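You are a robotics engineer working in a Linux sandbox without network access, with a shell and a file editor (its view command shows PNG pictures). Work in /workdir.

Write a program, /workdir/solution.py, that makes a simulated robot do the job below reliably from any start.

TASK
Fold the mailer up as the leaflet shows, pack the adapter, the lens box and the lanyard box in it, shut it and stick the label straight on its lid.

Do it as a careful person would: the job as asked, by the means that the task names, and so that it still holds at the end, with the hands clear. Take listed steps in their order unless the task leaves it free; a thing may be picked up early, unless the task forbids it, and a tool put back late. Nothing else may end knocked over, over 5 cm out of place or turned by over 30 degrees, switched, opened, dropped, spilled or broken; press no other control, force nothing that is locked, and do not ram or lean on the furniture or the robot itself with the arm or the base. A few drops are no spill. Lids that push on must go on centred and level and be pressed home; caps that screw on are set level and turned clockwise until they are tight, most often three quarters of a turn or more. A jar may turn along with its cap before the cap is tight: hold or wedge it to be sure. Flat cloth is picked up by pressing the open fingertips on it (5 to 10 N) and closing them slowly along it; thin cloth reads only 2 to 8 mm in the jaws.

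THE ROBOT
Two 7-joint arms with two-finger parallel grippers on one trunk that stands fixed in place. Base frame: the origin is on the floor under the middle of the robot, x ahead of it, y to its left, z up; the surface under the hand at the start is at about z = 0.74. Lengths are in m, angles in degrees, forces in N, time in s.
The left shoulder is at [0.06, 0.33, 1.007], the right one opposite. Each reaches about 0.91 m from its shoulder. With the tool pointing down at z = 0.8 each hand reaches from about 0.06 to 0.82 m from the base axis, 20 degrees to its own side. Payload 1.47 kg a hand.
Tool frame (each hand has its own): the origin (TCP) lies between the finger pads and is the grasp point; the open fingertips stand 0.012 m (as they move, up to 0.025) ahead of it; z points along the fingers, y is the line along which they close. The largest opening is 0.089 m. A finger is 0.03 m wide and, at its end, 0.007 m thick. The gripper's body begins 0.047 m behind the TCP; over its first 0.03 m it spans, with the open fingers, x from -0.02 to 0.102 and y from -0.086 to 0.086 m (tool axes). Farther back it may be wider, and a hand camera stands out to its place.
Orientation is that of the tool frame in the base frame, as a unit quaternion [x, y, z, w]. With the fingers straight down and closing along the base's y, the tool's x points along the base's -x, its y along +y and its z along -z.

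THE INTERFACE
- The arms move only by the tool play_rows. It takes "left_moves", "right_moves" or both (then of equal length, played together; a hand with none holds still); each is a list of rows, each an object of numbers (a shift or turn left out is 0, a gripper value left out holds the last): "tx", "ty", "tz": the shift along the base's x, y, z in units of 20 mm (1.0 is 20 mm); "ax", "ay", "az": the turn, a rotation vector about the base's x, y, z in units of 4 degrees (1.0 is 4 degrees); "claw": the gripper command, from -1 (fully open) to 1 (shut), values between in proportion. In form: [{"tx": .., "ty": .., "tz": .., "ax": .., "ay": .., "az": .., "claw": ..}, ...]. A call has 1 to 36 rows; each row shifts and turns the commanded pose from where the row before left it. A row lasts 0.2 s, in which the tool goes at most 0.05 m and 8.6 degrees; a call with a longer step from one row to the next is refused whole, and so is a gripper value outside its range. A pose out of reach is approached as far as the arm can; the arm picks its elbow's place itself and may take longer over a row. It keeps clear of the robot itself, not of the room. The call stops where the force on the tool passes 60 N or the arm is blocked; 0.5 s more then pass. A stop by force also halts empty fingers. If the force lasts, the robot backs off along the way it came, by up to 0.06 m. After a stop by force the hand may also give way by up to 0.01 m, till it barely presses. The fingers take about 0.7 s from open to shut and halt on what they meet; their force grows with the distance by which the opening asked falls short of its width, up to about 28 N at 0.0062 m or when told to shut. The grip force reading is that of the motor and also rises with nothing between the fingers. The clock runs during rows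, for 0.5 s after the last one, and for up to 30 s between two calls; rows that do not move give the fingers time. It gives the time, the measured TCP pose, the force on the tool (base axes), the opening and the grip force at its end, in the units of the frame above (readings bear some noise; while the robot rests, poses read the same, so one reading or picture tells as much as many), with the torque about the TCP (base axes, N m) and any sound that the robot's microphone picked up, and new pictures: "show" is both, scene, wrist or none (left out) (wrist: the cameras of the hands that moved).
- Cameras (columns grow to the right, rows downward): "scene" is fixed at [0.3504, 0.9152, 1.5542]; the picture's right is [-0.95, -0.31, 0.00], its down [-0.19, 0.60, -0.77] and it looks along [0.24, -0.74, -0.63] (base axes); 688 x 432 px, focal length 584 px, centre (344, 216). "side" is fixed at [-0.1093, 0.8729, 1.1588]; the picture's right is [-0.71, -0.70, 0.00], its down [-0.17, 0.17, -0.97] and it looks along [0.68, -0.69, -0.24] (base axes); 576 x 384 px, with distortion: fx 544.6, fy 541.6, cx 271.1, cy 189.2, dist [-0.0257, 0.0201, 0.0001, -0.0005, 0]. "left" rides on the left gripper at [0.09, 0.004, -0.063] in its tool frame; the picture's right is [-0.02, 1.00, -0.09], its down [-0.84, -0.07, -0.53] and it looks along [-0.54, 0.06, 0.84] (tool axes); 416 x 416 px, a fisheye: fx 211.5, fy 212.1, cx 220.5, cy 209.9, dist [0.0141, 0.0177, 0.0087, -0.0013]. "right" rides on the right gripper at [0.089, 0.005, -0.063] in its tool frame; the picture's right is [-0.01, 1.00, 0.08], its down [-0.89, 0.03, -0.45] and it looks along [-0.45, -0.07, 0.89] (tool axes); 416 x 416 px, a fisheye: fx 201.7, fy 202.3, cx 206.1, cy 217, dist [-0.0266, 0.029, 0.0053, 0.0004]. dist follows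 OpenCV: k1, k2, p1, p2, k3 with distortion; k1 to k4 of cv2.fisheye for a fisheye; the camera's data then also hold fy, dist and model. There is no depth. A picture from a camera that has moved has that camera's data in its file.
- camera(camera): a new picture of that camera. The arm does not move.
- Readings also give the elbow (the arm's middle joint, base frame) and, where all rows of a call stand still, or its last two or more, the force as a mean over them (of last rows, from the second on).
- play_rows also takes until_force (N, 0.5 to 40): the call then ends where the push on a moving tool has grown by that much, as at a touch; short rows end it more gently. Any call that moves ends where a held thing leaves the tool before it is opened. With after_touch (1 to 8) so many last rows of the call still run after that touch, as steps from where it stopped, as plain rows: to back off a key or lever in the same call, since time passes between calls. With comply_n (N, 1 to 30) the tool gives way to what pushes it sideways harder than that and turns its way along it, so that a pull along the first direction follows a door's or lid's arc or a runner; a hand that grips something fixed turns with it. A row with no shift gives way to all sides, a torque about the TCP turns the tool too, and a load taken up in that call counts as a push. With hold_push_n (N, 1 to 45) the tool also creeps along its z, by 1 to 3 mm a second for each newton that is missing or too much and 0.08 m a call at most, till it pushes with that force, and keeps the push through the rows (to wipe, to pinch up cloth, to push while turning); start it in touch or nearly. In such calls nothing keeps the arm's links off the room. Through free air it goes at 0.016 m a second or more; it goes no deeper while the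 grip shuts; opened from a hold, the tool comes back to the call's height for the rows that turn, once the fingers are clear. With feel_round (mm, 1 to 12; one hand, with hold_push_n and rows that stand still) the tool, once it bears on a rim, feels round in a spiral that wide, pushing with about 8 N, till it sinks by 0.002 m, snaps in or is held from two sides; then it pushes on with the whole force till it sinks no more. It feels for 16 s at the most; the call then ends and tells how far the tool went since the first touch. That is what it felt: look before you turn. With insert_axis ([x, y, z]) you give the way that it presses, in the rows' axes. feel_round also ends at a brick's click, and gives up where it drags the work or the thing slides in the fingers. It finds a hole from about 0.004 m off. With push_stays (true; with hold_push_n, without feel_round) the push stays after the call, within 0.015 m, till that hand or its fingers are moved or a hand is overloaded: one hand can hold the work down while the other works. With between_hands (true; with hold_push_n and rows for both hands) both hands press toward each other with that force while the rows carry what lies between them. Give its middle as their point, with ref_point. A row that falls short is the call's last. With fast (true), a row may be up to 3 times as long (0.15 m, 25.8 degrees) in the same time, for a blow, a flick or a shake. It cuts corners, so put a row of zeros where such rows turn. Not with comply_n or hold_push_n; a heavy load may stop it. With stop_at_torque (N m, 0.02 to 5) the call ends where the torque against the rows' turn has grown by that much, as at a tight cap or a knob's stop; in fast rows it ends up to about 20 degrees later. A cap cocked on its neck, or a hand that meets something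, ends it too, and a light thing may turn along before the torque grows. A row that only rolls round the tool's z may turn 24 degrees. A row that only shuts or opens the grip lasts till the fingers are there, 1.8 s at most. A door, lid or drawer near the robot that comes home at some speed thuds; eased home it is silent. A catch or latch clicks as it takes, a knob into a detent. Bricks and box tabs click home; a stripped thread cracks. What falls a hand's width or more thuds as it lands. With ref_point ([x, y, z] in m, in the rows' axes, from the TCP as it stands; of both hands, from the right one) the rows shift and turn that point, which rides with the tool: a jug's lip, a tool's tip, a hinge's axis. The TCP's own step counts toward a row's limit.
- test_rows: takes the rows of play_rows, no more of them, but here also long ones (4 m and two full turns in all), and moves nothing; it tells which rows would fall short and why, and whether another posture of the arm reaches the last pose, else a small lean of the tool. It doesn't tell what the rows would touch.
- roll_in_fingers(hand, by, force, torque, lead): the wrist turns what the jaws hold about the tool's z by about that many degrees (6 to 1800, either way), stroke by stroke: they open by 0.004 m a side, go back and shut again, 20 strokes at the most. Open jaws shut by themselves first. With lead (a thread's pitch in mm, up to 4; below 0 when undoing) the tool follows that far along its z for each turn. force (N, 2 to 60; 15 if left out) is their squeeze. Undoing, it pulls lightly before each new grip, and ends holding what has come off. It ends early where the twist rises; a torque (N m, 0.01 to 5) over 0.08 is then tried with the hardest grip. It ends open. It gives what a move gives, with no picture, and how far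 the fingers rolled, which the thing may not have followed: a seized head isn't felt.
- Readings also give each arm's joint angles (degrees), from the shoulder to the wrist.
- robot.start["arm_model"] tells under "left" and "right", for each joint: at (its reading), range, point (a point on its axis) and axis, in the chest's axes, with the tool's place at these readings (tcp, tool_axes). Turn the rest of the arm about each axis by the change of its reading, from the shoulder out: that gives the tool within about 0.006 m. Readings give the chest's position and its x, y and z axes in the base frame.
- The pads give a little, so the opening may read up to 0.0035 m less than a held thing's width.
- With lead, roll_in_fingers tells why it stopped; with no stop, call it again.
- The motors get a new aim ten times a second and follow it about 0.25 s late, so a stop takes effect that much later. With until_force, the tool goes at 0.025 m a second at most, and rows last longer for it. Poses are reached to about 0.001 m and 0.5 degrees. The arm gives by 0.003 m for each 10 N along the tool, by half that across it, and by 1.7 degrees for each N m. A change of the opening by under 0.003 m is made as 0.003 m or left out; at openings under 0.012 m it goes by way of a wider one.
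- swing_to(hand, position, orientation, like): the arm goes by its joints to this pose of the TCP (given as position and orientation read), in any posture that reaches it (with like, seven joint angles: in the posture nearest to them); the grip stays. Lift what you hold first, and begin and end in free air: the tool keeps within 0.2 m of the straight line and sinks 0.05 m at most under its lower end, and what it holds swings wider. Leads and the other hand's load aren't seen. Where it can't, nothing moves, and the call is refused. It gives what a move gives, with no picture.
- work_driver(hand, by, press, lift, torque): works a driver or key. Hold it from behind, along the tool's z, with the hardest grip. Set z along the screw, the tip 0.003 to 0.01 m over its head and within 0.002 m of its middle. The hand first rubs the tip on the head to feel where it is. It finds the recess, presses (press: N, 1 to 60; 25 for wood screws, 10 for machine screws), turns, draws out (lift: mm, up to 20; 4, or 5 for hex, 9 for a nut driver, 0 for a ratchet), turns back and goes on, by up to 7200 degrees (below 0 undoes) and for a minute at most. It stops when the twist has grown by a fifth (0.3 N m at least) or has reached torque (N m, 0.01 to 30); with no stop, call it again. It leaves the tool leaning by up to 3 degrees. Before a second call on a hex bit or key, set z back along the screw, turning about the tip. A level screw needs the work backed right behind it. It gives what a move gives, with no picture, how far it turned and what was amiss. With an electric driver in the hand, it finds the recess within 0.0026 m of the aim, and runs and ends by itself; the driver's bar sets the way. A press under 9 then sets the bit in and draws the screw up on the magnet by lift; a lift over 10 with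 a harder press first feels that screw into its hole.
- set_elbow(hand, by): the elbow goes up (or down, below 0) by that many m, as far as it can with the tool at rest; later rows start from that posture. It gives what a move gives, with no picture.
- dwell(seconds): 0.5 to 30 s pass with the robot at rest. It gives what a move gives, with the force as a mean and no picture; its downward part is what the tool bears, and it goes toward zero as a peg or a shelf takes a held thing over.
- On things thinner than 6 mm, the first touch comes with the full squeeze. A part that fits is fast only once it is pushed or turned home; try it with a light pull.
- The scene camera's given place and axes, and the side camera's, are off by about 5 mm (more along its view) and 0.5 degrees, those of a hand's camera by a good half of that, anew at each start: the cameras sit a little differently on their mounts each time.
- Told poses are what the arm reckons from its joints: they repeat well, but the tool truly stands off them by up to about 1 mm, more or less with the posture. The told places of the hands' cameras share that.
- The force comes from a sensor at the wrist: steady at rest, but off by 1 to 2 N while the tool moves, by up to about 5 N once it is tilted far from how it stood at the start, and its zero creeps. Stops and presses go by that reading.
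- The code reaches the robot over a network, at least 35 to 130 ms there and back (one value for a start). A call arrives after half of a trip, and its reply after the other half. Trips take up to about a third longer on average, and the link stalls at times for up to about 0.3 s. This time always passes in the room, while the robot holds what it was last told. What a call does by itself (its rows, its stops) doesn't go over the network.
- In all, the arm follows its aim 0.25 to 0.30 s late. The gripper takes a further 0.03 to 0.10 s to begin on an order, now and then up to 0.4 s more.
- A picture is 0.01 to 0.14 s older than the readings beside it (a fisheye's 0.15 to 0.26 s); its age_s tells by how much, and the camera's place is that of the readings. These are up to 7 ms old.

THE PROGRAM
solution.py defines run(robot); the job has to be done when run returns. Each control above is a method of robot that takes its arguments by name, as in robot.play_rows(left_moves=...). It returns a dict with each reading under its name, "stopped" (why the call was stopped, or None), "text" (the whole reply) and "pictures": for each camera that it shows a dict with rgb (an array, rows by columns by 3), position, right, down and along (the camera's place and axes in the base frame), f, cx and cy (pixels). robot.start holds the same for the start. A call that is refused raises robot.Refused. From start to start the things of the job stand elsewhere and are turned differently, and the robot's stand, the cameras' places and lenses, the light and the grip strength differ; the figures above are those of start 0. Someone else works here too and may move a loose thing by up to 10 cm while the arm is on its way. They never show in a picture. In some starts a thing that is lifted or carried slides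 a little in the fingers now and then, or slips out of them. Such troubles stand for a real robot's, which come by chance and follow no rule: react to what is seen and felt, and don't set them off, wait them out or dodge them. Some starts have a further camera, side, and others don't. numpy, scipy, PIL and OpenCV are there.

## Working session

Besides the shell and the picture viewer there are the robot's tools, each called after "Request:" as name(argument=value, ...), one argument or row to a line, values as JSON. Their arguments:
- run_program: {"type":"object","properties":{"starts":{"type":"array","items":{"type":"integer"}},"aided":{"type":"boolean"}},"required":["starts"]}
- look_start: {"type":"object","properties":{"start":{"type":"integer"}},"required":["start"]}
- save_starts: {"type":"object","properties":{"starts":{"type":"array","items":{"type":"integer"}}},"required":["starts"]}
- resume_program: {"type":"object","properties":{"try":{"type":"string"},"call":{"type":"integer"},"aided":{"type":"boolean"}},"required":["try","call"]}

Start 0 reads:
clock: 0.0
left_position: [0.3095, 0.6427, 1.028]
left_orientation: [0.0, 1.0, -0.001, 0.0]
left_ft_force: [0.0, 0.0, 0.0]
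left_ft_torque: [0.0, 0.0, 0.0]
left_gripper_width: 0.0888
left_grasp_force: 0.0
left_joint angles: [-38.0, -15.5, -11.9, 122.5, -3.2, 72.7, 131.5]
left_elbow: [0.0312, 0.3212, 1.303]
right_position: [0.5655, -0.0961, 0.9842]
right_orientation: [0.0, 1.0, 0.0, 0.0]
right_ft_force: [0.0, 0.0, 0.0]
right_ft_torque: [0.0, 0.0, 0.0]
right_gripper_width: 0.0888
right_grasp_force: 0.1
right_joint angles: [-12.1, 21.3, 44.4, 93.2, -15.5, 71.9, -144.8]
right_elbow: [0.2061, -0.324, 1.266]
chest position: [-0.0001, -0.0002, 1.0069]
chest axes: [[1.0, 0.0002, 0.0], [-0.0002, 1.0, 0.0], [0.0, 0.0, 1.0]]
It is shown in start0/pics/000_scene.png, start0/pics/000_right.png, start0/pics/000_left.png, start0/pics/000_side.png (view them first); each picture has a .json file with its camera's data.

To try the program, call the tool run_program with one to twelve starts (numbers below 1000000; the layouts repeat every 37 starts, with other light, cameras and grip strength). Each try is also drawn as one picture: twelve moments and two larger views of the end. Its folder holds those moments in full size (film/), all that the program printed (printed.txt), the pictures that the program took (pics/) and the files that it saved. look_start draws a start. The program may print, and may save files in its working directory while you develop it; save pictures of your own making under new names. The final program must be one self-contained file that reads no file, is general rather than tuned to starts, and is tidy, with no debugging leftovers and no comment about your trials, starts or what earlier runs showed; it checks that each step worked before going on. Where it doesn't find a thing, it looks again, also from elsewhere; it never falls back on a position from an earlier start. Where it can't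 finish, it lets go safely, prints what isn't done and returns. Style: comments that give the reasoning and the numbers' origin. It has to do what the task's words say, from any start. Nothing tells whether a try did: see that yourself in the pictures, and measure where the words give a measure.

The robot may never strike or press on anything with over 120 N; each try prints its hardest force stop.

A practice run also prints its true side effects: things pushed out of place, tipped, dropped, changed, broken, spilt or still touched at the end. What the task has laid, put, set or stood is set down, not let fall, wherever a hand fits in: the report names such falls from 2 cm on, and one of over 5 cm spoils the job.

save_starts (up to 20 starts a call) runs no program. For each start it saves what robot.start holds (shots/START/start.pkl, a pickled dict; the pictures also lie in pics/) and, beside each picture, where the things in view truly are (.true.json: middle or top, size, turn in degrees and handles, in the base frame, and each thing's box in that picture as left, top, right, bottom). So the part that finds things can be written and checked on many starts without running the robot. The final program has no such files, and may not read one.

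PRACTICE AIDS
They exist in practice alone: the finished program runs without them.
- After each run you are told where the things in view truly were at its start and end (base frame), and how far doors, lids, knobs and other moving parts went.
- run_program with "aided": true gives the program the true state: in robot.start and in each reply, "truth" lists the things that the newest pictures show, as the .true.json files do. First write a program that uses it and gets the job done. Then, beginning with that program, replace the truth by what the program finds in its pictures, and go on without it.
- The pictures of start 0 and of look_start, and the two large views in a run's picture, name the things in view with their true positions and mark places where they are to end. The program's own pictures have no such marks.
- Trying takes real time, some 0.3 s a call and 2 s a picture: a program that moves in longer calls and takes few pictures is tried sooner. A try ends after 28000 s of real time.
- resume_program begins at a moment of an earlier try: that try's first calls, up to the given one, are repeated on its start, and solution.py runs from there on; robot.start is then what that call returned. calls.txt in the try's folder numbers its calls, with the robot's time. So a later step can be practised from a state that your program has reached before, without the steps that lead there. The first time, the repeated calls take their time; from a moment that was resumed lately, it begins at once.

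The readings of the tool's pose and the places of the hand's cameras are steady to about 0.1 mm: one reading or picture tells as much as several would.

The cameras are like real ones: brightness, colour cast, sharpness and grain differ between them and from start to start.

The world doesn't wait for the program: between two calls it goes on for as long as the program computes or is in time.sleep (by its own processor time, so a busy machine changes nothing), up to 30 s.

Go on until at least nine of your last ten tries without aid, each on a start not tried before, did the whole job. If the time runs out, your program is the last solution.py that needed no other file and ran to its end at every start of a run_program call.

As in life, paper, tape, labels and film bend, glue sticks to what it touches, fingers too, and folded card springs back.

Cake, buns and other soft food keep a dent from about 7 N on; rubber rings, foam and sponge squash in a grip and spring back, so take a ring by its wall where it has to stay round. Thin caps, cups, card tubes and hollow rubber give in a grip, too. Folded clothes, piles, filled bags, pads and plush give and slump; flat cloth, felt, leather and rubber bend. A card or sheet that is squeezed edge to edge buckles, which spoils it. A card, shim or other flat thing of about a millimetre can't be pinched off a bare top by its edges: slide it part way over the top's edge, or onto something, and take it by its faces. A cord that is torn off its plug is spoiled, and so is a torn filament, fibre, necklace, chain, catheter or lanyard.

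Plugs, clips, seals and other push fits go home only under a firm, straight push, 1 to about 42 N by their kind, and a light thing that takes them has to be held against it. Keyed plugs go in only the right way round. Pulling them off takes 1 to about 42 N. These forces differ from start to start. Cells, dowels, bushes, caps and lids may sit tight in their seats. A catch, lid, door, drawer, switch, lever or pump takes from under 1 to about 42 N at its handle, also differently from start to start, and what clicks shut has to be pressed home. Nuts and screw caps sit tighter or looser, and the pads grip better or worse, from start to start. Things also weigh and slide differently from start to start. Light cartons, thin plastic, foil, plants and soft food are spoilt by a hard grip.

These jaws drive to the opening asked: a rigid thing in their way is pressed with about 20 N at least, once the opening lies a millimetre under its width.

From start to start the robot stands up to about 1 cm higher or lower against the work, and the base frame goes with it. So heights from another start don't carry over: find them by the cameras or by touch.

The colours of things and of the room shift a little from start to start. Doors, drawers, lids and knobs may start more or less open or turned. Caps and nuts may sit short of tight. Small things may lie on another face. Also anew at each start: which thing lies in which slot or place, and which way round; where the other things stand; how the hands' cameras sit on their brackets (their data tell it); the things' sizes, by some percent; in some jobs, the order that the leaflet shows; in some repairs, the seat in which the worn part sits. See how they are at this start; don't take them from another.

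```bash
cd /workdir; ls -laR . | head -50; cat start0/pics/*.json; nproc; free -g; python3 -V
```

```text
.:
total 16
drwxr-xr-x  4 agent agent 4096 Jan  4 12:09 .
drwxr-xr-x 22 root  root  4096 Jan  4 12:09 ..
drwxr-xr-x  2 agent agent 4096 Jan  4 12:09 pics
drwxr-xr-x  3 agent agent 4096 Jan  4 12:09 start0

./pics:
total 8
drwxr-xr-x 2 agent agent 4096 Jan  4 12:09 .
drwxr-xr-x 4 agent agent 4096 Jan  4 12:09 ..

./start0:
total 12
drwxr-xr-x 3 agent agent 4096 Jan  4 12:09 .
drwxr-xr-x 4 agent agent 4096 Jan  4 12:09 ..
drwxr-xr-x 2 agent agent 4096 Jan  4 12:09 pics

./start0/pics:
total 1196
drwxr-xr-x 2 agent agent   4096 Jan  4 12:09 .
drwxr-xr-x 3 agent agent   4096 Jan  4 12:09 ..
-rw-r--r-- 1 agent agent    273 Jan  1  1970 000_left.json
-rw-r--r-- 1 agent agent 230955 Jan  1  1970 000_left.png
-rw-r--r-- 1 agent agent    275 Jan  1  1970 000_right.json
-rw-r--r-- 1 agent agent 234732 Jan  1  1970 000_right.png
-rw-r--r-- 1 agent agent    199 Jan  1  1970 000_scene.json
-rw-r--r-- 1 agent agent 428498 Jan  1  1970 000_scene.png
-rw-r--r-- 1 agent agent    276 Jan  1  1970 000_side.json
-rw-r--r-- 1 agent agent 296287 Jan  1  1970 000_side.png
{"position": [0.2214, 0.646, 1.0907], "right": [0.0237, 0.9961, 0.0854], "down": [0.8436, -0.0657, 0.5328], "along": [0.5363, 0.0594, -0.8419], "f": 211.5, "cx": 220.5, "cy": 209.9, "fy": 212.1, "dist": [0.0141, 0.0177, 0.0087, -0.0013], "model": "fisheye", "age_s": 0.211}{"position": [0.4747, -0.0909, 1.0464], "right": [0.0042, 0.9971, -0.0756], "down": [0.8939, 0.0301, 0.4473], "along": [0.4483, -0.0694, -0.8912], "f": 201.7, "cx": 206.1, "cy": 217.0, "fy": 202.3, "dist": [-0.0266, 0.029, 0.0053, 0.0004], "model": "fisheye", "age_s": 0.224}{"position": [0.3504, 0.9152, 1.5542], "right": [-0.9522, -0.3054, 0.0], "down":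 [-0.1934, 0.6031, -0.7739], "along": [0.2363, -0.7369, -0.6333], "f": 583.9, "cx": 344.0, "cy": 216.0, "age_s": 0.049}{"position": [-0.1093, 0.8729, 1.1588], "right": [-0.714, -0.7001, 0.0], "down": [-0.17, 0.1734, -0.9701], "along": [0.6792, -0.6927, -0.2428], "f": 544.6, "cx": 271.1, "cy": 189.2, "fy": 541.6, "dist": [-0.0257, 0.0201, 0.0001, -0.0005, 0], "model": "radial", "age_s": 0.083}2
               total        used        free      shared  buff/cache   available
Mem:               3           0           3           0           0           3
Swap:              0           0           0
Python 3.13.15
```

View /workdir/start0/pics/000_scene.png

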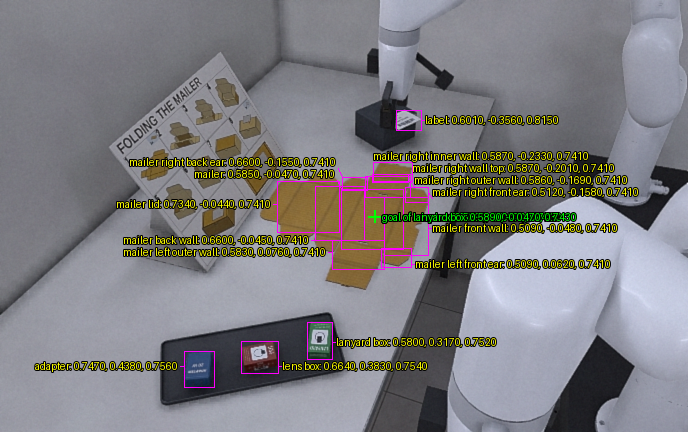

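View /workdir/start0/pics/000_right.png

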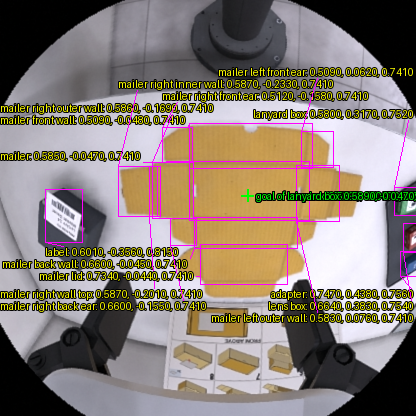

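View /workdir/start0/pics/000_left.png

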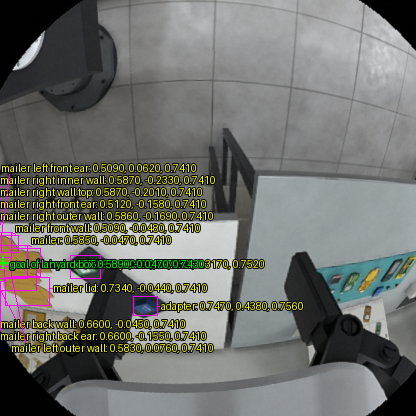

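View /workdir/start0/pics/000_side.png

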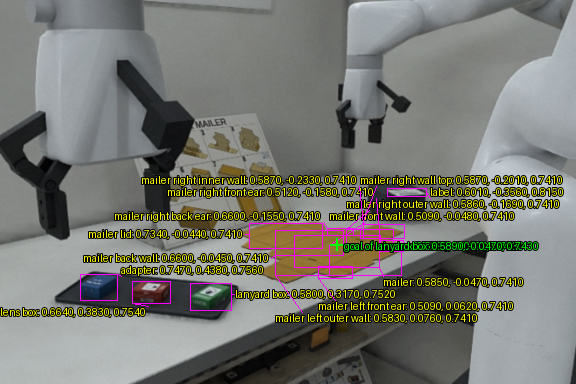

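Request:
save_starts(
  starts=[0,1,2,3,4,5,6,7,8,9,10,11,12,13,14,15,16,17,18,19],
)

```text
shots/0: start.pkl, pics/000_scene.true.json, pics/000_right.true.json, pics/000_left.true.json, pics/000_side.true.json
shots/1: start.pkl, pics/000_scene.true.json, pics/000_right.true.json, pics/000_left.true.json, pics/000_side.true.json
shots/2: start.pkl, pics/000_scene.true.json, pics/000_right.true.json, pics/000_left.true.json, pics/000_side.true.json
shots/3: start.pkl, pics/000_scene.true.json, pics/000_right.true.json, pics/000_left.true.json, pics/000_side.true.json
shots/4: start.pkl, pics/000_scene.true.json, pics/000_right.true.json, pics/000_left.true.json, pics/000_side.true.json
shots/5: start.pkl, pics/000_scene.true.json, pics/000_right.true.json, pics/000_left.true.json, pics/000_side.true.json
shots/6: start.pkl, pics/000_scene.true.json, pics/000_right.true.json, pics/000_left.true.json, pics/000_side.true.json
shots/7: start.pkl, pics/000_scene.true.json, pics/000_right.true.json, pics/000_left.true.json, pics/000_side.true.json
shots/8: start.pkl, pics/000_scene.true.json, pics/000_right.true.json, pics/000_left.true.json, pics/000_side.true.json
shots/9: start.pkl, pics/000_scene.true.json, pics/000_right.true.json, pics/000_left.true.json, pics/000_side.true.json
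shots/10: start.pkl, pics/000_scene.true.json, pics/000_right.true.json, pics/000_left.true.json, pics/000_side.true.json
shots/11: start.pkl, pics/000_scene.true.json, pics/000_right.true.json, pics/000_left.true.json, pics/000_side.true.json
shots/12: start.pkl, pics/000_scene.true.json, pics/000_right.true.json, pics/000_left.true.json, pics/000_side.true.json
shots/13: start.pkl, pics/000_scene.true.json, pics/000_right.true.json, pics/000_left.true.json, pics/000_side.true.json
shots/14: start.pkl, pics/000_scene.true.json, pics/000_right.true.json, pics/000_left.true.json, pics/000_side.true.json
shots/15: start.pkl, pics/000_scene.true.json, pics/000_right.true.json, pics/000_left.true.json, pics/000_side.true.json
shots/16: start.pkl, pics/000_scene.true.json, pics/000_right.true.json, pics/000_left.true.json, pics/000_side.true.json
shots/17: start.pkl, pics/000_scene.true.json, pics/000_right.true.json, pics/000_left.true.json, pics/000_side.true.json
shots/18: start.pkl, pics/000_scene.true.json, pics/000_right.true.json, pics/000_left.true.json, pics/000_side.true.json
shots/19: start.pkl, pics/000_scene.true.json, pics/000_right.true.json, pics/000_left.true.json, pics/000_side.true.json
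```

```bash
cd /workdir; ls shots/0 shots/0/pics; python3 -c "
import json,pickle
for t in json.load(open('shots/0/pics/000_scene.true.json')): print(t)
" ; cat shots/0/pics/000_right.true.json | head -c 6000; python3 -c "
import pickle
s=pickle.load(open('/workdir/shots/0/start.pkl','rb'))
for k,v in s.items():
    if k!='pictures': print(k,':',v)
for k,v in s['pictures'].items(): print(k,{a:b for a,b in v.items() if a!='rgb'})
"; pip list 2>/dev/null
```

```text
shots/0:
pics
start.pkl

shots/0/pics:
000_left.json
000_left.png
000_left.true.json
000_right.json
000_right.png
000_right.true.json
000_scene.json
000_scene.png
000_scene.true.json
000_side.json
000_side.png
000_side.true.json
time_s
things
{"time_s": 0.0, "things": [{"name": "mailer", "centre": [0.585, -0.047, 0.741], "size": [0.186, 0.093, 0.003], "yaw": -89.0, "tilt": 0, "foot_top_z": [0.74, 0.743], "box": [189, 161, 309, 220]}, {"name": "adapter", "centre": [0.747, 0.438, 0.756], "size": [0.041, 0.054, 0.025], "yaw": 23.0, "tilt": 0, "foot_top_z": [0.744, 0.769], "box": [400, 251, 422, 276]}, {"name": "mailer inside", "top": [0.589, -0.047, 0.743], "size": [0.142, 0.066], "yaw": -89.0}, {"name": "lens box", "centre": [0.664, 0.383, 0.754], "size": [0.038, 0.055, 0.021], "yaw": 123.0, "tilt": 0, "foot_top_z": [0.744, 0.764], "box": [403, 223, 420, 252]}, {"name": "lanyard box", "centre": [0.58, 0.317, 0.752], "size": [0.038, 0.066, 0.018], "yaw": 15.0, "tilt": 0, "foot_top_z": [0.744, 0.761], "box": [394, 187, 423, 215]}, {"name": "label", "centre": [0.601, -0.356, 0.815], "size": [0.08, 0.06, 0.0], "yaw": -122.0, "tilt": 0, "foot_top_z": [0.815, 0.816], "box": [45, 189, 82, 242]}, {"name": "mailer front wall", "centre": [0.509, -0.048, 0.741], "moves": "turns", "axis": [-0.02, 1.0, 0.0], "pivot": [0.538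, -0.047, 0.741], "now": 0.0, "shut_open": [90.0, 0.0], "box": [189, 123, 312, 168]}, {"name": "mailer right outer wall", "centre": [0.586, -0.169, 0.741], "moves": "turns", "axis": [-1.0, -0.02, 0.0], "pivot": [0.586, -0.14, 0.741], "now": -0.0, "shut_open": [90.0, 0.0], "box": [152, 162, 193, 218]}, {"name": "mailer right front ear", "centre": [0.512, -0.158, 0.741], "handles": [[0.516, -0.172, 0.741]], "moves": "turns", "axis": [-1.0, -0.02, 0.0], "pivot": [0.51, -0.138, 0.741], "now": -0.0, "shut_open": [90.0, 0.0], "box": [162, 127, 192, 162]}, {"name": "mailer back wall", "centre": [0.66, -0.045, 0.741], "moves": "turns", "axis": [0.02, -1.0, 0.0], "pivot": [0.631, -0.046, 0.741], "now": -0.0, "shut_open": [90.0, 0.0], "box": [194, 217, 297, 248]}, {"name": "mailer right wall top", "centre": [0.587, -0.201, 0.741], "moves": "turns", "axis": [-1.0, -0.02, 0.0], "pivot": [0.587, -0.198, 0.741], "now": -0.0, "shut_open": [90.0, 0.0], "box": [149, 166, 160, 216]}, {"name": "mailer right back ear", "centre": [0.66, -0.155, 0.741], "handles": [[0.657, -0.17, 0.741]], "moves": "turns", "axis": [-1.0, -0.02, 0.0], "pivot": [0.662, -0.135, 0.741], "now": 0.0, "shut_open": [90.0, 0.0], "box": [170, 218, 196, 245]}, {"name": "mailer right inner wall", "centre": [0.587, -0.233, 0.741], "handles": [[0.588, -0.254, 0.741]], "moves": "turns", "axis": [-1.0, -0.02, 0.0], "pivot": [0.587, -0.205, 0.741], "now": -0.0, "shut_open": [90.0, 0.0], "box": [118, 166, 157, 216]}, {"name": "mailer left front ear", "centre": [0.509, 0.062, 0.741], "handles": [[0.512, 0.077, 0.741]], "moves": "turns", "axis": [1.0, 0.02, 0.0], "pivot": [0.507, 0.042, 0.741], "now": -0.0, "shut_open": [90.0, 0.0], "box": [301, 131, 333, 167]}, {"name": "mailer left outer wall", "centre": [0.583, 0.076, 0.741],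 "moves": "turns", "axis": [1.0, 0.02, 0.0], "pivot": [0.583, 0.047, 0.741], "now": -0.0, "shut_open": [90.0, 0.0], "box": [296, 165, 339, 221]}, {"name": "mailer lid", "centre": [0.734, -0.044, 0.741], "moves": "turns", "axis": [0.02, -1.0, 0.0], "pivot": [0.689, -0.045, 0.741], "now": -0.0, "shut_open": [90.0, 0.0], "box": [200, 244, 287, 284]}]}stopped : None
text : clock: 0.0
left_position: [0.3095, 0.6427, 1.028]
left_orientation: [0.0, 1.0, -0.001, 0.0]
left_ft_force: [0.0, 0.0, 0.0]
left_ft_torque: [0.0, 0.0, 0.0]
left_gripper_width: 0.0888
left_grasp_force: 0.0
left_joint angles: [-38.0, -15.5, -11.9, 122.5, -3.2, 72.7, 131.5]
left_elbow: [0.0312, 0.3212, 1.303]
right_position: [0.5655, -0.0961, 0.9842]
right_orientation: [0.0, 1.0, 0.0, 0.0]
right_ft_force: [0.0, 0.0, 0.0]
right_ft_torque: [0.0, 0.0, 0.0]
right_gripper_width: 0.0888
right_grasp_force: 0.1
right_joint angles: [-12.1, 21.3, 44.4, 93.2, -15.5, 71.9, -144.8]
right_elbow: [0.2061, -0.324, 1.266]
chest position: [-0.0001, -0.0002, 1.0069]
chest axes: [[1.0, 0.0002, 0.0], [-0.0002, 1.0, 0.0], [0.0, 0.0, 1.0]]
clock : 0.0
left_position : [0.3095, 0.6427, 1.028]
left_orientation : [0.0, 1.0, -0.001, 0.0]
left_ft_force : [0.0, 0.0, 0.0]
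left_ft_torque : [0.0, 0.0, 0.0]
left_gripper_width : 0.0888
left_grasp_force : 0.0
left_joint angles : [-38.0, -15.5, -11.9, 122.5, -3.2, 72.7, 131.5]
left_elbow : [0.0312, 0.3212, 1.303]
right_position : [0.5655, -0.0961, 0.9842]
right_orientation : [0.0, 1.0, 0.0, 0.0]
right_ft_force : [0.0, 0.0, 0.0]
right_ft_torque : [0.0, 0.0, 0.0]
right_gripper_width : 0.0888
right_grasp_force : 0.1
right_joint angles : [-12.1, 21.3, 44.4, 93.2, -15.5, 71.9, -144.8]
right_elbow : [0.2061, -0.324, 1.266]
chest position : [-0.0001, -0.0002, 1.0069]
chest axes : [[1.0, 0.0002, 0.0], [-0.0002, 1.0, 0.0], [0.0, 0.0, 1.0]]
arm_model : {'left': {'at': [-38.01, -15.47, -11.89, 122.51, -3.23, 72.74, 131.5], 'range': [[-175.0, 175.0], [-116.0, 118.0], [-175.0, 175.0], [-3.0, 181.0], [-175.0, 175.0], [-95.0, 178.0], [-175.0, 175.0]], 'point': [[0.06, 0.33, 0.0], [0.06, 0.33, 0.0], [-0.0016, 0.2819, 0.2824], [0.0308, 0.3209, 0.2961], [0.2594, 0.586, 0.2679], [0.2594, 0.586, 0.2679], [0.3097, 0.6428, 0.1708]], 'axis': [[0.0, 0.0, -1.0], [-0.6158, 0.7879, 0.0], [0.2101, 0.1642, -0.9638], [-0.7591, 0.6487, -0.0549], [-0.6325, -0.715, 0.2979], [-0.7492, 0.6624, -0.0011], [-0.0001, 0.0016, 1.0]], 'slides': [False, False, False, False, False, False, False], 'tcp': [0.3097, 0.6425, 0.021], 'tool_axes': [[-1.0, -0.0003, -0.0001], [-0.0003, 1.0, -0.0016], [0.0001, -0.0016, -1.0]]}, 'right': {'at': [-12.13, 21.32, 44.41, 93.15, -15.55, 71.9, -144.8], 'range': [[-175.0, 175.0], [-116.0, 118.0], [-175.0, 175.0], [-3.0, 181.0], [-175.0, 175.0], [-95.0, 178.0], [-175.0, 175.0]], 'point': [[0.06, -0.33, 0.0], [0.06, -0.33, 0.0], [0.1641, -0.3524, 0.2729], [0.206, -0.3238, 0.2593], [0.503, -0.1398, 0.2239], [0.503, -0.1398, 0.2239], [0.5652, -0.0961, 0.1269]], 'axis': [[0.0, 0.0, 1.0], [0.2101, 0.9777, 0.0],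 [0.3555, -0.0764, 0.9316], [-0.4872, 0.8354, 0.2544], [0.777, 0.5476, -0.3105], [-0.5762, 0.8173, -0.0004], [0.0004, -0.0002, -1.0]], 'slides': [False, False, False, False, False, False, False], 'tcp': [0.5652, -0.0961, -0.0229], 'tool_axes': [[-1.0, 0.0002, -0.0004], [0.0002, 1.0, -0.0002], [0.0004, -0.0002, -1.0]]}}
scene {'position': array([0.3504, 0.9152, 1.5542]), 'right': array([-0.9522, -0.3054,  0.    ]), 'down': array([-0.1934,  0.6031, -0.7739]), 'along': array([ 0.2363, -0.7369, -0.6333]), 'f': 583.9, 'cx': 344.0, 'cy': 216.0, 'age_s': 0.049}
right {'position': array([ 0.4747, -0.0909,  1.0464]), 'right': array([ 0.0042,  0.9971, -0.0756]), 'down': array([0.8939, 0.0301, 0.4473]), 'along': array([ 0.4483, -0.0694, -0.8912]), 'f': 201.7, 'cx': 206.1, 'cy': 217.0, 'fy': 202.3, 'dist': array([-0.0266,  0.029 ,  0.0053,  0.0004]), 'model': 'fisheye', 'age_s': 0.224}
left {'position': array([0.2214, 0.646 , 1.0907]), 'right': array([0.0237, 0.9961, 0.0854]), 'down': array([ 0.8436, -0.0657,  0.5328]), 'along': array([ 0.5363,  0.0594, -0.8419]), 'f': 211.5, 'cx': 220.5, 'cy': 209.9, 'fy': 212.1, 'dist': array([ 0.0141,  0.0177,  0.0087, -0.0013]), 'model': 'fisheye', 'age_s': 0.211}
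side {'position': array([-0.1093,  0.8729,  1.1588]), 'right': array([-0.714 , -0.7001,  0.    ]), 'down': array([-0.17  ,  0.1734, -0.9701]), 'along': array([ 0.6792, -0.6927, -0.2428]), 'f': 544.6, 'cx': 271.1, 'cy': 189.2, 'fy': 541.6, 'dist': array([-0.0257,  0.0201,  0.0001, -0.0005,  0.    ]), 'model': 'radial', 'age_s': 0.083}
```

View /workdir/shots/0/pics/000_scene.png

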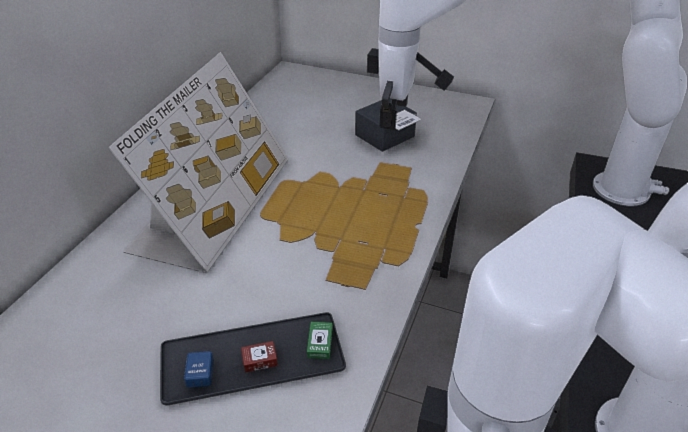

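```bash
cd /workdir; mkdir -p dev tmp; cat > dev/summ.py <<'E'
import json,pickle,glob,sys
import numpy as np
def truth(s):
    T={}
    for f in glob.glob(f'/workdir/shots/{s}/pics/*.true.json'):
        for t in json.load(open(f))['things']: T[t['name']]=t
    return T
if __name__=='__main__':
  names=set()
  for s in range(20):
    T=truth(s); names|=set(T)
    st=pickle.load(open(f'/workdir/shots/{s}/start.pkl','rb'))
    print(s,'L',st['left_position'],'R',st['right_position'],list(st['pictures']), st['pictures']['scene']['position'])
    for n in T:
        if 'size' in T[n] and 'centre' in T[n]: print('   ',n,T[n]['centre'],T[n]['size'],T[n]['yaw'],T[n]['tilt'])
  print(names)
E
python3 dev/summ.py
python3 -c "
from PIL import Image
for k in range(2):
  M=Image.new('RGB',(688*3,432*3))
  for i in range(9):
    M.paste(Image.open(f'shots/{1+i+9*k}/pics/000_scene.png'),(688*(i%3),432*(i//3)))
  M.save(f'tmp/m{k}.png')
"
```

```text
0 L [0.3095, 0.6427, 1.028] R [0.5655, -0.0961, 0.9842] ['scene', 'right', 'left', 'side'] [0.3504 0.9152 1.5542]
    mailer [0.585, -0.047, 0.741] [0.186, 0.093, 0.003] -89.0 0
    adapter [0.747, 0.438, 0.756] [0.041, 0.054, 0.025] 23.0 0
    lens box [0.664, 0.383, 0.754] [0.038, 0.055, 0.021] 123.0 0
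    lanyard box [0.58, 0.317, 0.752] [0.038, 0.066, 0.018] 15.0 0
    label [0.601, -0.356, 0.815] [0.08, 0.06, 0.0] -122.0 0
1 L [0.4005, 0.2328, 1.0836] R [0.4561, -0.0776, 0.9859] ['scene', 'right', 'left', 'side'] [ 0.4994 -0.601   1.5423]
    mailer [0.59, 0.006, 0.739] [0.186, 0.093, 0.003] -81.0 0
    adapter [0.588, 0.291, 0.754] [0.042, 0.055, 0.026] -144.0 0
    lens box [0.515, 0.351, 0.753] [0.043, 0.062, 0.024] 38.0 0
    lanyard box [0.673, 0.26, 0.75] [0.037, 0.064, 0.018] 44.0 0
    label [0.653, -0.31, 0.813] [0.08, 0.06, 0.0] -67.0 0
2 L [0.4052, 0.2232, 1.0616] R [0.427, -0.1793, 1.0395] ['scene', 'right', 'left', 'side'] [0.4006 0.6928 1.4644]
    mailer [0.526, -0.071, 0.748] [0.186, 0.093, 0.003] -128.0 0
    adapter [0.55, 0.285, 0.764] [0.039, 0.051, 0.026] -17.0 0
    lens box [0.616, 0.309, 0.761] [0.04, 0.058, 0.021] 13.0 0
    lanyard box [0.735, 0.339, 0.759] [0.036, 0.062, 0.018] -112.0 0
    label [0.542, -0.425, 0.822] [0.08, 0.06, 0.0] -84.0 0
3 L [0.4615, 0.3643, 1.05] R [0.4604, -0.0451, 1.0135] ['scene', 'right', 'left', 'side'] [0.6989 0.8074 1.4235]
    mailer [0.532, 0.009, 0.741] [0.186, 0.093, 0.003] -115.0 0
    adapter [0.497, 0.399, 0.756] [0.043, 0.056, 0.026] 119.0 0
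    lens box [0.401, 0.361, 0.755] [0.04, 0.057, 0.023] 22.0 0
    lanyard box [0.597, 0.384, 0.752] [0.033, 0.057, 0.017] -85.0 0
    label [0.628, -0.334, 0.815] [0.08, 0.06, 0.0] -52.0 0
    picking tray [0.505, 0.377, 0.744] [0.123, 0.268, 0.009] -78.0 0
4 L [0.507, 0.3688, 1.0522] R [0.4403, -0.1437, 1.0384] ['scene', 'right', 'left', 'side'] [0.4264 0.7627 1.3604]
    mailer [0.542, 0.008, 0.736] [0.186, 0.093, 0.003] -57.0 0
    adapter [0.518, 0.325, 0.753] [0.039, 0.051, 0.029] 77.0 0
    lens box [0.453, 0.344, 0.75] [0.038, 0.054, 0.022] 7.0 0
    lanyard box [0.601, 0.266, 0.748] [0.037, 0.063, 0.019] -97.0 0
    label [0.506, -0.403, 0.81] [0.08, 0.06, 0.0] -69.0 0
    picking tray [0.531, 0.316, 0.74] [0.119, 0.302, 0.01] -110.0 0
    label feeder [0.556, -0.384, 0.772] [0.12, 0.118, 0.075] -69.0 0
5 L [0.3821, 0.2612, 1.0776] R [0.4921, -0.0846, 1.0178] ['scene', 'right', 'left', 'side'] [0.3481 0.6712 1.5488]
    mailer [0.529, 0.039, 0.733] [0.186, 0.093, 0.003] -74.0 0
    adapter [0.61, 0.472, 0.75] [0.038, 0.05, 0.028] 124.0 0
    lens box [0.58, 0.397, 0.746] [0.042, 0.06, 0.021] 5.0 0
    lanyard box [0.527, 0.328, 0.745] [0.035, 0.06, 0.018] 60.0 0
    label [0.576, -0.276, 0.807] [0.08, 0.06, 0.0] -71.0 0
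    label feeder [0.626, -0.259, 0.769] [0.12, 0.118, 0.075] -71.0 0
6 L [0.4956, 0.4136, 1.057] R [0.4581, -0.0664, 1.0092] ['scene', 'right', 'left', 'side'] [ 0.6869 -0.4207  1.6467]
    mailer [0.548, 0.008, 0.738] [0.186, 0.093, 0.003] -80.0 0
    adapter [0.555, 0.493, 0.753] [0.04, 0.052, 0.026] 38.0 0
    lens box [0.531, 0.412, 0.752] [0.037, 0.054, 0.023] -34.0 0
    lanyard box [0.456, 0.343, 0.749] [0.034, 0.059, 0.017] -52.0 0
    label [0.668, -0.244, 0.812] [0.08, 0.06, 0.0] -97.0 0
    picking tray [0.513, 0.427, 0.741] [0.129, 0.288, 0.01] 149.0 0
7 L [0.4923, 0.2739, 1.0144] R [0.4584, -0.0639, 1.0251] ['scene', 'right', 'left', 'side'] [0.7189 0.8119 1.3849]
    mailer [0.57, -0.02, 0.736] [0.186, 0.093, 0.003] 135.0 0
    adapter [0.515, 0.421, 0.753] [0.04, 0.052, 0.028] -135.0 0
    lens box [0.52, 0.325, 0.75] [0.042, 0.062, 0.023] 32.0 0
    lanyard box [0.548, 0.249, 0.748] [0.033, 0.058, 0.018] -102.0 0
    label [0.555, -0.272, 0.81] [0.08, 0.06, 0.0] -109.0 0
    picking tray [0.53, 0.348, 0.74] [0.117, 0.293, 0.01] 179.0 0
8 L [0.4977, 0.6035, 0.9866] R [0.4137, -0.3378, 1.0663] ['scene', 'right', 'left', 'side'] [0.4972 0.8103 1.6073]
    mailer [0.529, -0.221, 0.75] [0.186, 0.093, 0.003] -71.0 0
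    adapter [0.579, 0.084, 0.765] [0.041, 0.054, 0.026] 52.0 0
    lens box [0.631, 0.14, 0.763] [0.042, 0.061, 0.021] -168.0 0
    lanyard box [0.707, 0.195, 0.761] [0.035, 0.06, 0.018] -129.0 0
    label [0.44, -0.524, 0.824] [0.08, 0.06, 0.0] -122.0 0
    label feeder [0.485, -0.552, 0.786] [0.12, 0.118, 0.075] -122.0 0
9 L [0.343, 0.6126, 1.0811] R [0.4459, -0.1234, 0.9856] ['scene', 'right', 'left', 'side'] [0.3542 0.8796 1.5586]
    mailer [0.531, -0.11, 0.746] [0.186, 0.093, 0.003] -114.0 0
    adapter [0.626, 0.218, 0.762] [0.038, 0.049, 0.026] -56.0 0
    lens box [0.729, 0.369, 0.76] [0.043, 0.062, 0.023] -23.0 0
    lanyard box [0.666, 0.29, 0.758] [0.038, 0.065, 0.018] 58.0 0
    label [0.475, -0.405, 0.82] [0.08, 0.06, 0.0] -100.0 0
10 L [0.4048, 0.2242, 1.0724] R [0.5662, -0.2179, 0.977] ['scene', 'right', 'left', 'side'] [0.1898 0.6981 1.3754]
    mailer [0.555, -0.043, 0.74] [0.186, 0.093, 0.003] -120.0 0
    adapter [0.597, 0.344, 0.755] [0.039, 0.051, 0.025] -172.0 0
    lens box [0.658, 0.279, 0.754] [0.041, 0.06, 0.022] 154.0 0
    lanyard box [0.724, 0.185, 0.752] [0.034, 0.059, 0.019] -130.0 0
    label [0.499, -0.389, 0.814] [0.08, 0.06, 0.0] -123.0 0
    label feeder [0.544, -0.418, 0.776] [0.12, 0.118, 0.075] -123.0 0
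11 L [0.4541, 0.452, 0.982] R [0.4625, 0.0224, 0.9935] ['scene', 'right', 'left', 'side'] [0.1728 0.8853 1.4138]
    mailer [0.573, 0.144, 0.735] [0.186, 0.093, 0.003] -49.0 0
    adapter [0.517, 0.613, 0.75] [0.039, 0.051, 0.026] -41.0 0
    lens box [0.495, 0.54, 0.748] [0.039, 0.057, 0.021] 20.0 0
    lanyard box [0.485, 0.409, 0.746] [0.036, 0.062, 0.017] -59.0 0
    label [0.674, -0.142, 0.809] [0.08, 0.06, 0.0] -67.0 0
    picking tray [0.508, 0.517, 0.738] [0.131, 0.296, 0.01] 162.0 0
12 L [0.4612, 0.4007, 1.0386] R [0.5571, -0.0212, 0.9958] ['scene', 'right', 'left', 'side'] [ 0.8911 -0.4577  1.6981]
    mailer [0.568, 0.057, 0.735] [0.186, 0.093, 0.003] -114.0 0
    adapter [0.603, 0.342, 0.752] [0.039, 0.05, 0.029] -79.0 0
    lens box [0.564, 0.398, 0.748] [0.039, 0.056, 0.022] 104.0 0
    lanyard box [0.504, 0.48, 0.746] [0.034, 0.059, 0.018] 166.0 0
    label [0.597, -0.309, 0.809] [0.08, 0.06, 0.0] -68.0 0
    picking tray [0.565, 0.41, 0.738] [0.122, 0.293, 0.01] 25.0 0
13 L [0.4625, 0.2674, 0.9819] R [0.4499, -0.1085, 1.055] ['scene', 'right', 'left', 'side'] [0.6418 0.7425 1.478 ]
    mailer [0.535, -0.005, 0.738] [0.186, 0.093, 0.003] -139.0 0
    adapter [0.478, 0.363, 0.754] [0.039, 0.05, 0.026] -83.0 0
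    lens box [0.575, 0.387, 0.752] [0.04, 0.058, 0.023] 168.0 0
    lanyard box [0.64, 0.428, 0.75] [0.038, 0.066, 0.018] 61.0 0
    label [0.544, -0.302, 0.812] [0.08, 0.06, 0.0] -108.0 0
    picking tray [0.574, 0.402, 0.742] [0.135, 0.284, 0.01] -68.0 0
14 L [0.3974, 0.5445, 1.0672] R [0.4856, -0.3743, 1.0705] ['scene', 'right', 'left', 'side'] [0.5117 0.7952 1.6241]
    mailer [0.706, -0.222, 0.742] [0.186, 0.093, 0.003] 121.0 0
    adapter [0.815, 0.02, 0.758] [0.037, 0.048, 0.026] -32.0 0
    lens box [0.72, 0.102, 0.755] [0.042, 0.061, 0.021] 145.0 0
    lanyard box [0.685, 0.149, 0.755] [0.037, 0.064, 0.019] 147.0 0
    label [0.589, -0.518, 0.816] [0.08, 0.06, 0.0] -73.0 0
    label feeder [0.639, -0.502, 0.778] [0.12, 0.118, 0.075] -73.0 0
15 L [0.444, 0.4622, 1.0198] R [0.54, 0.0011, 1.0032] ['scene', 'right', 'left', 'side'] [0.8369 0.8341 1.4311]
    mailer [0.569, 0.14, 0.747] [0.186, 0.093, 0.003] -38.0 0
    adapter [0.453, 0.477, 0.763] [0.041, 0.053, 0.026] 177.0 0
    lens box [0.537, 0.472, 0.761] [0.042, 0.06, 0.022] -167.0 0
    lanyard box [0.609, 0.506, 0.759] [0.038, 0.065, 0.018] 33.0 0
    label [0.549, -0.177, 0.821] [0.08, 0.06, 0.0] -56.0 0
    label feeder [0.592, -0.147, 0.783] [0.12, 0.118, 0.075] -56.0 0
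    picking tray [0.54, 0.501, 0.751] [0.131, 0.275, 0.01] -84.0 0
16 L [0.4266, 0.1796, 1.0628] R [0.4003, -0.2328, 1.0725] ['scene', 'right', 'left', 'side'] [ 0.394  -0.6441  1.6215]
    mailer [0.57, -0.132, 0.738] [0.186, 0.093, 0.003] -124.0 0
    adapter [0.572, 0.259, 0.753] [0.043, 0.056, 0.026] -170.0 0
    lens box [0.706, 0.129, 0.752] [0.041, 0.06, 0.024] 88.0 0
    lanyard box [0.652, 0.201, 0.749] [0.037, 0.063, 0.018] 179.0 0
    label [0.535, -0.432, 0.812] [0.08, 0.06, 0.0] -92.0 0
    picking tray [0.645, 0.216, 0.741] [0.128, 0.306, 0.009] 50.0 0
    label feeder [0.588, -0.434, 0.774] [0.12, 0.118, 0.075] -92.0 0
17 L [0.4421, 0.2391, 1.0127] R [0.4582, -0.0655, 1.0469] ['scene', 'right', 'left', 'side'] [ 1.0205 -0.5808  1.4975]
    mailer [0.565, 0.008, 0.746] [0.186, 0.093, 0.003] -100.0 0
    adapter [0.46, 0.334, 0.761] [0.043, 0.056, 0.026] -127.0 0
    lens box [0.536, 0.35, 0.76] [0.04, 0.057, 0.022] 94.0 0
    lanyard box [0.66, 0.336, 0.758] [0.037, 0.064, 0.018] 9.0 0
    label [0.573, -0.377, 0.82] [0.08, 0.06, 0.0] -88.0 0
    picking tray [0.55, 0.329, 0.75] [0.129, 0.308, 0.009] -83.0 0
18 L [0.4459, 0.46, 0.9856] R [0.4629, -0.0048, 1.0261] ['scene', 'right', 'left', 'side'] [0.7811 0.6625 1.6889]
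    mailer [0.541, 0.142, 0.746] [0.186, 0.093, 0.003] -70.0 0
    adapter [0.408, 0.453, 0.762] [0.038, 0.049, 0.025] -81.0 0
    lens box [0.504, 0.451, 0.761] [0.042, 0.061, 0.024] 109.0 0
    lanyard box [0.589, 0.424, 0.758] [0.035, 0.061, 0.018] -91.0 0
    label [0.658, -0.22, 0.82] [0.08, 0.06, 0.0] -59.0 0
    picking tray [0.509, 0.431, 0.75] [0.128, 0.292, 0.01] -98.0 0
19 L [0.4306, 0.3488, 1.0686] R [0.3749, -0.1133, 1.0922] ['scene', 'right', 'left', 'side'] [ 0.3603 -0.563   1.6443]
    mailer [0.598, 0.042, 0.751] [0.186, 0.093, 0.003] -133.0 0
    adapter [0.569, 0.405, 0.767] [0.04, 0.051, 0.025] 54.0 0
    lens box [0.661, 0.345, 0.766] [0.041, 0.059, 0.023] -151.0 0
    lanyard box [0.736, 0.355, 0.763] [0.034, 0.059, 0.018] -168.0 0
    label [0.554, -0.367, 0.825] [0.08, 0.06, 0.0] -126.0 0
    picking tray [0.671, 0.368, 0.755] [0.126, 0.3, 0.01] -105.0 0
{'mailer left inner wall', 'mailer right lid wing', 'mailer right inner wall', 'mailer right front ear', 'mailer left wall top', 'mailer left back ear', 'mailer right outer wall', 'lanyard box', 'mailer front wall', 'mailer lid', 'mailer right wall top', 'mailer left outer wall', 'label', 'lens box', 'picking tray', 'label feeder', 'mailer inside', 'mailer', 'mailer tuck flap', 'mailer back wall', 'mailer left lid wing', 'mailer right back ear', 'mailer left front ear', 'adapter'}
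```

View /workdir/tmp/m0.png

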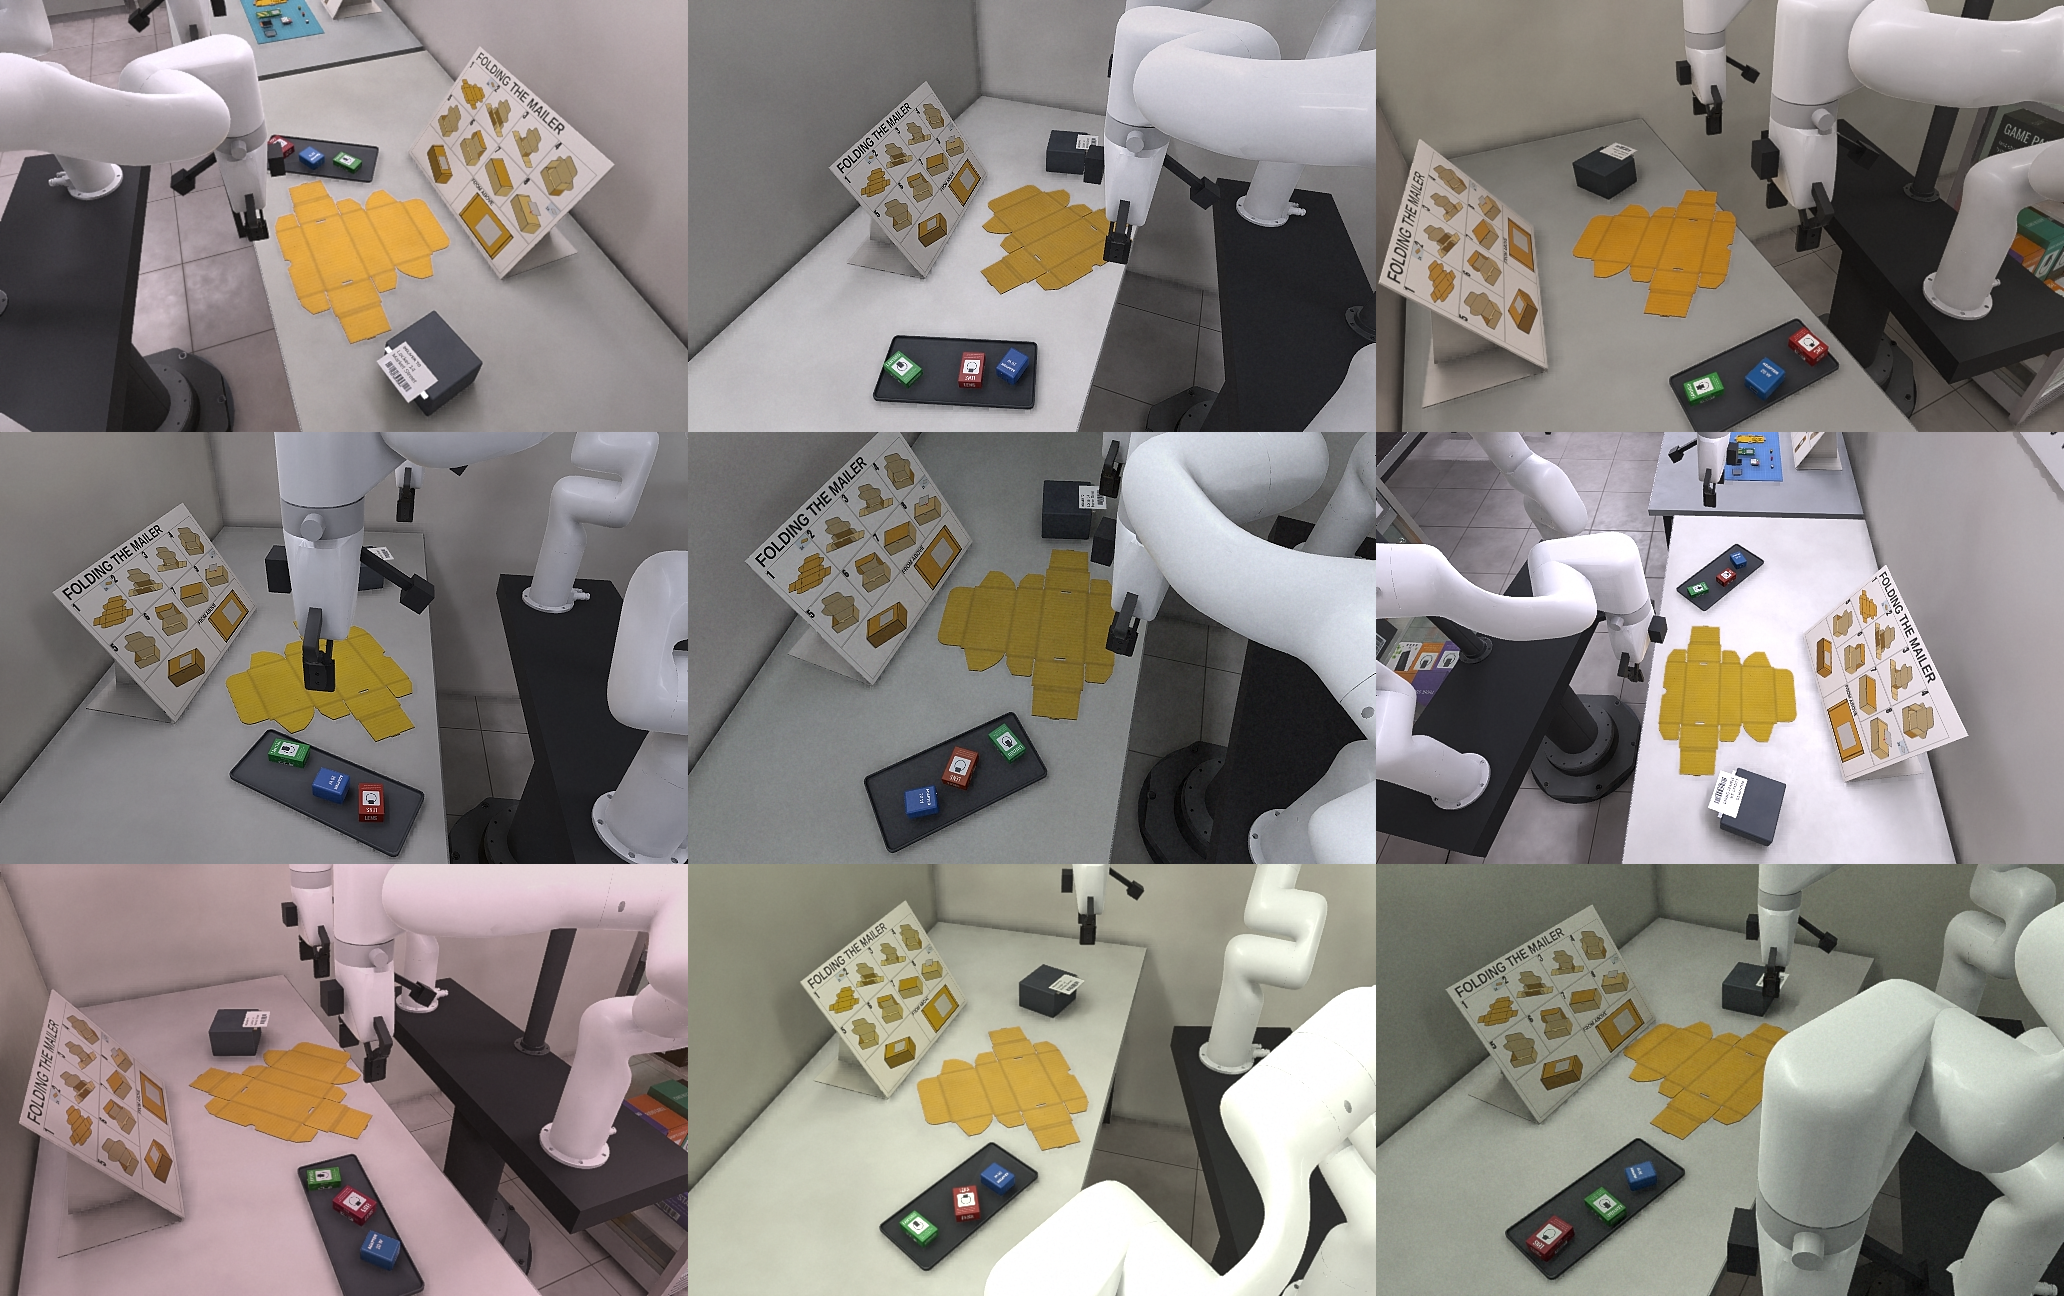

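Request:
save_starts(
  starts=[20,21,22,23,24,25,26,27,28,29,30,31,32,33,34,35,36],
)

```text
shots/20: start.pkl, pics/000_scene.true.json, pics/000_right.true.json, pics/000_left.true.json, pics/000_side.true.json
shots/21: start.pkl, pics/000_scene.true.json, pics/000_right.true.json, pics/000_left.true.json, pics/000_side.true.json
shots/22: start.pkl, pics/000_scene.true.json, pics/000_right.true.json, pics/000_left.true.json, pics/000_side.true.json
shots/23: start.pkl, pics/000_scene.true.json, pics/000_right.true.json, pics/000_left.true.json, pics/000_side.true.json
shots/24: start.pkl, pics/000_scene.true.json, pics/000_right.true.json, pics/000_left.true.json, pics/000_side.true.json
shots/25: start.pkl, pics/000_scene.true.json, pics/000_right.true.json, pics/000_left.true.json, pics/000_side.true.json
shots/26: start.pkl, pics/000_scene.true.json, pics/000_right.true.json, pics/000_left.true.json, pics/000_side.true.json
shots/27: start.pkl, pics/000_scene.true.json, pics/000_right.true.json, pics/000_left.true.json, pics/000_side.true.json
shots/28: start.pkl, pics/000_scene.true.json, pics/000_right.true.json, pics/000_left.true.json, pics/000_side.true.json
shots/29: start.pkl, pics/000_scene.true.json, pics/000_right.true.json, pics/000_left.true.json, pics/000_side.true.json
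shots/30: start.pkl, pics/000_scene.true.json, pics/000_right.true.json, pics/000_left.true.json, pics/000_side.true.json
shots/31: start.pkl, pics/000_scene.true.json, pics/000_right.true.json, pics/000_left.true.json, pics/000_side.true.json
shots/32: start.pkl, pics/000_scene.true.json, pics/000_right.true.json, pics/000_left.true.json, pics/000_side.true.json
shots/33: start.pkl, pics/000_scene.true.json, pics/000_right.true.json, pics/000_left.true.json, pics/000_side.true.json
shots/34: start.pkl, pics/000_scene.true.json, pics/000_right.true.json, pics/000_left.true.json, pics/000_side.true.json
shots/35: start.pkl, pics/000_scene.true.json, pics/000_right.true.json, pics/000_left.true.json, pics/000_side.true.json
shots/36: start.pkl, pics/000_scene.true.json, pics/000_right.true.json, pics/000_left.true.json, pics/000_side.true.json
```

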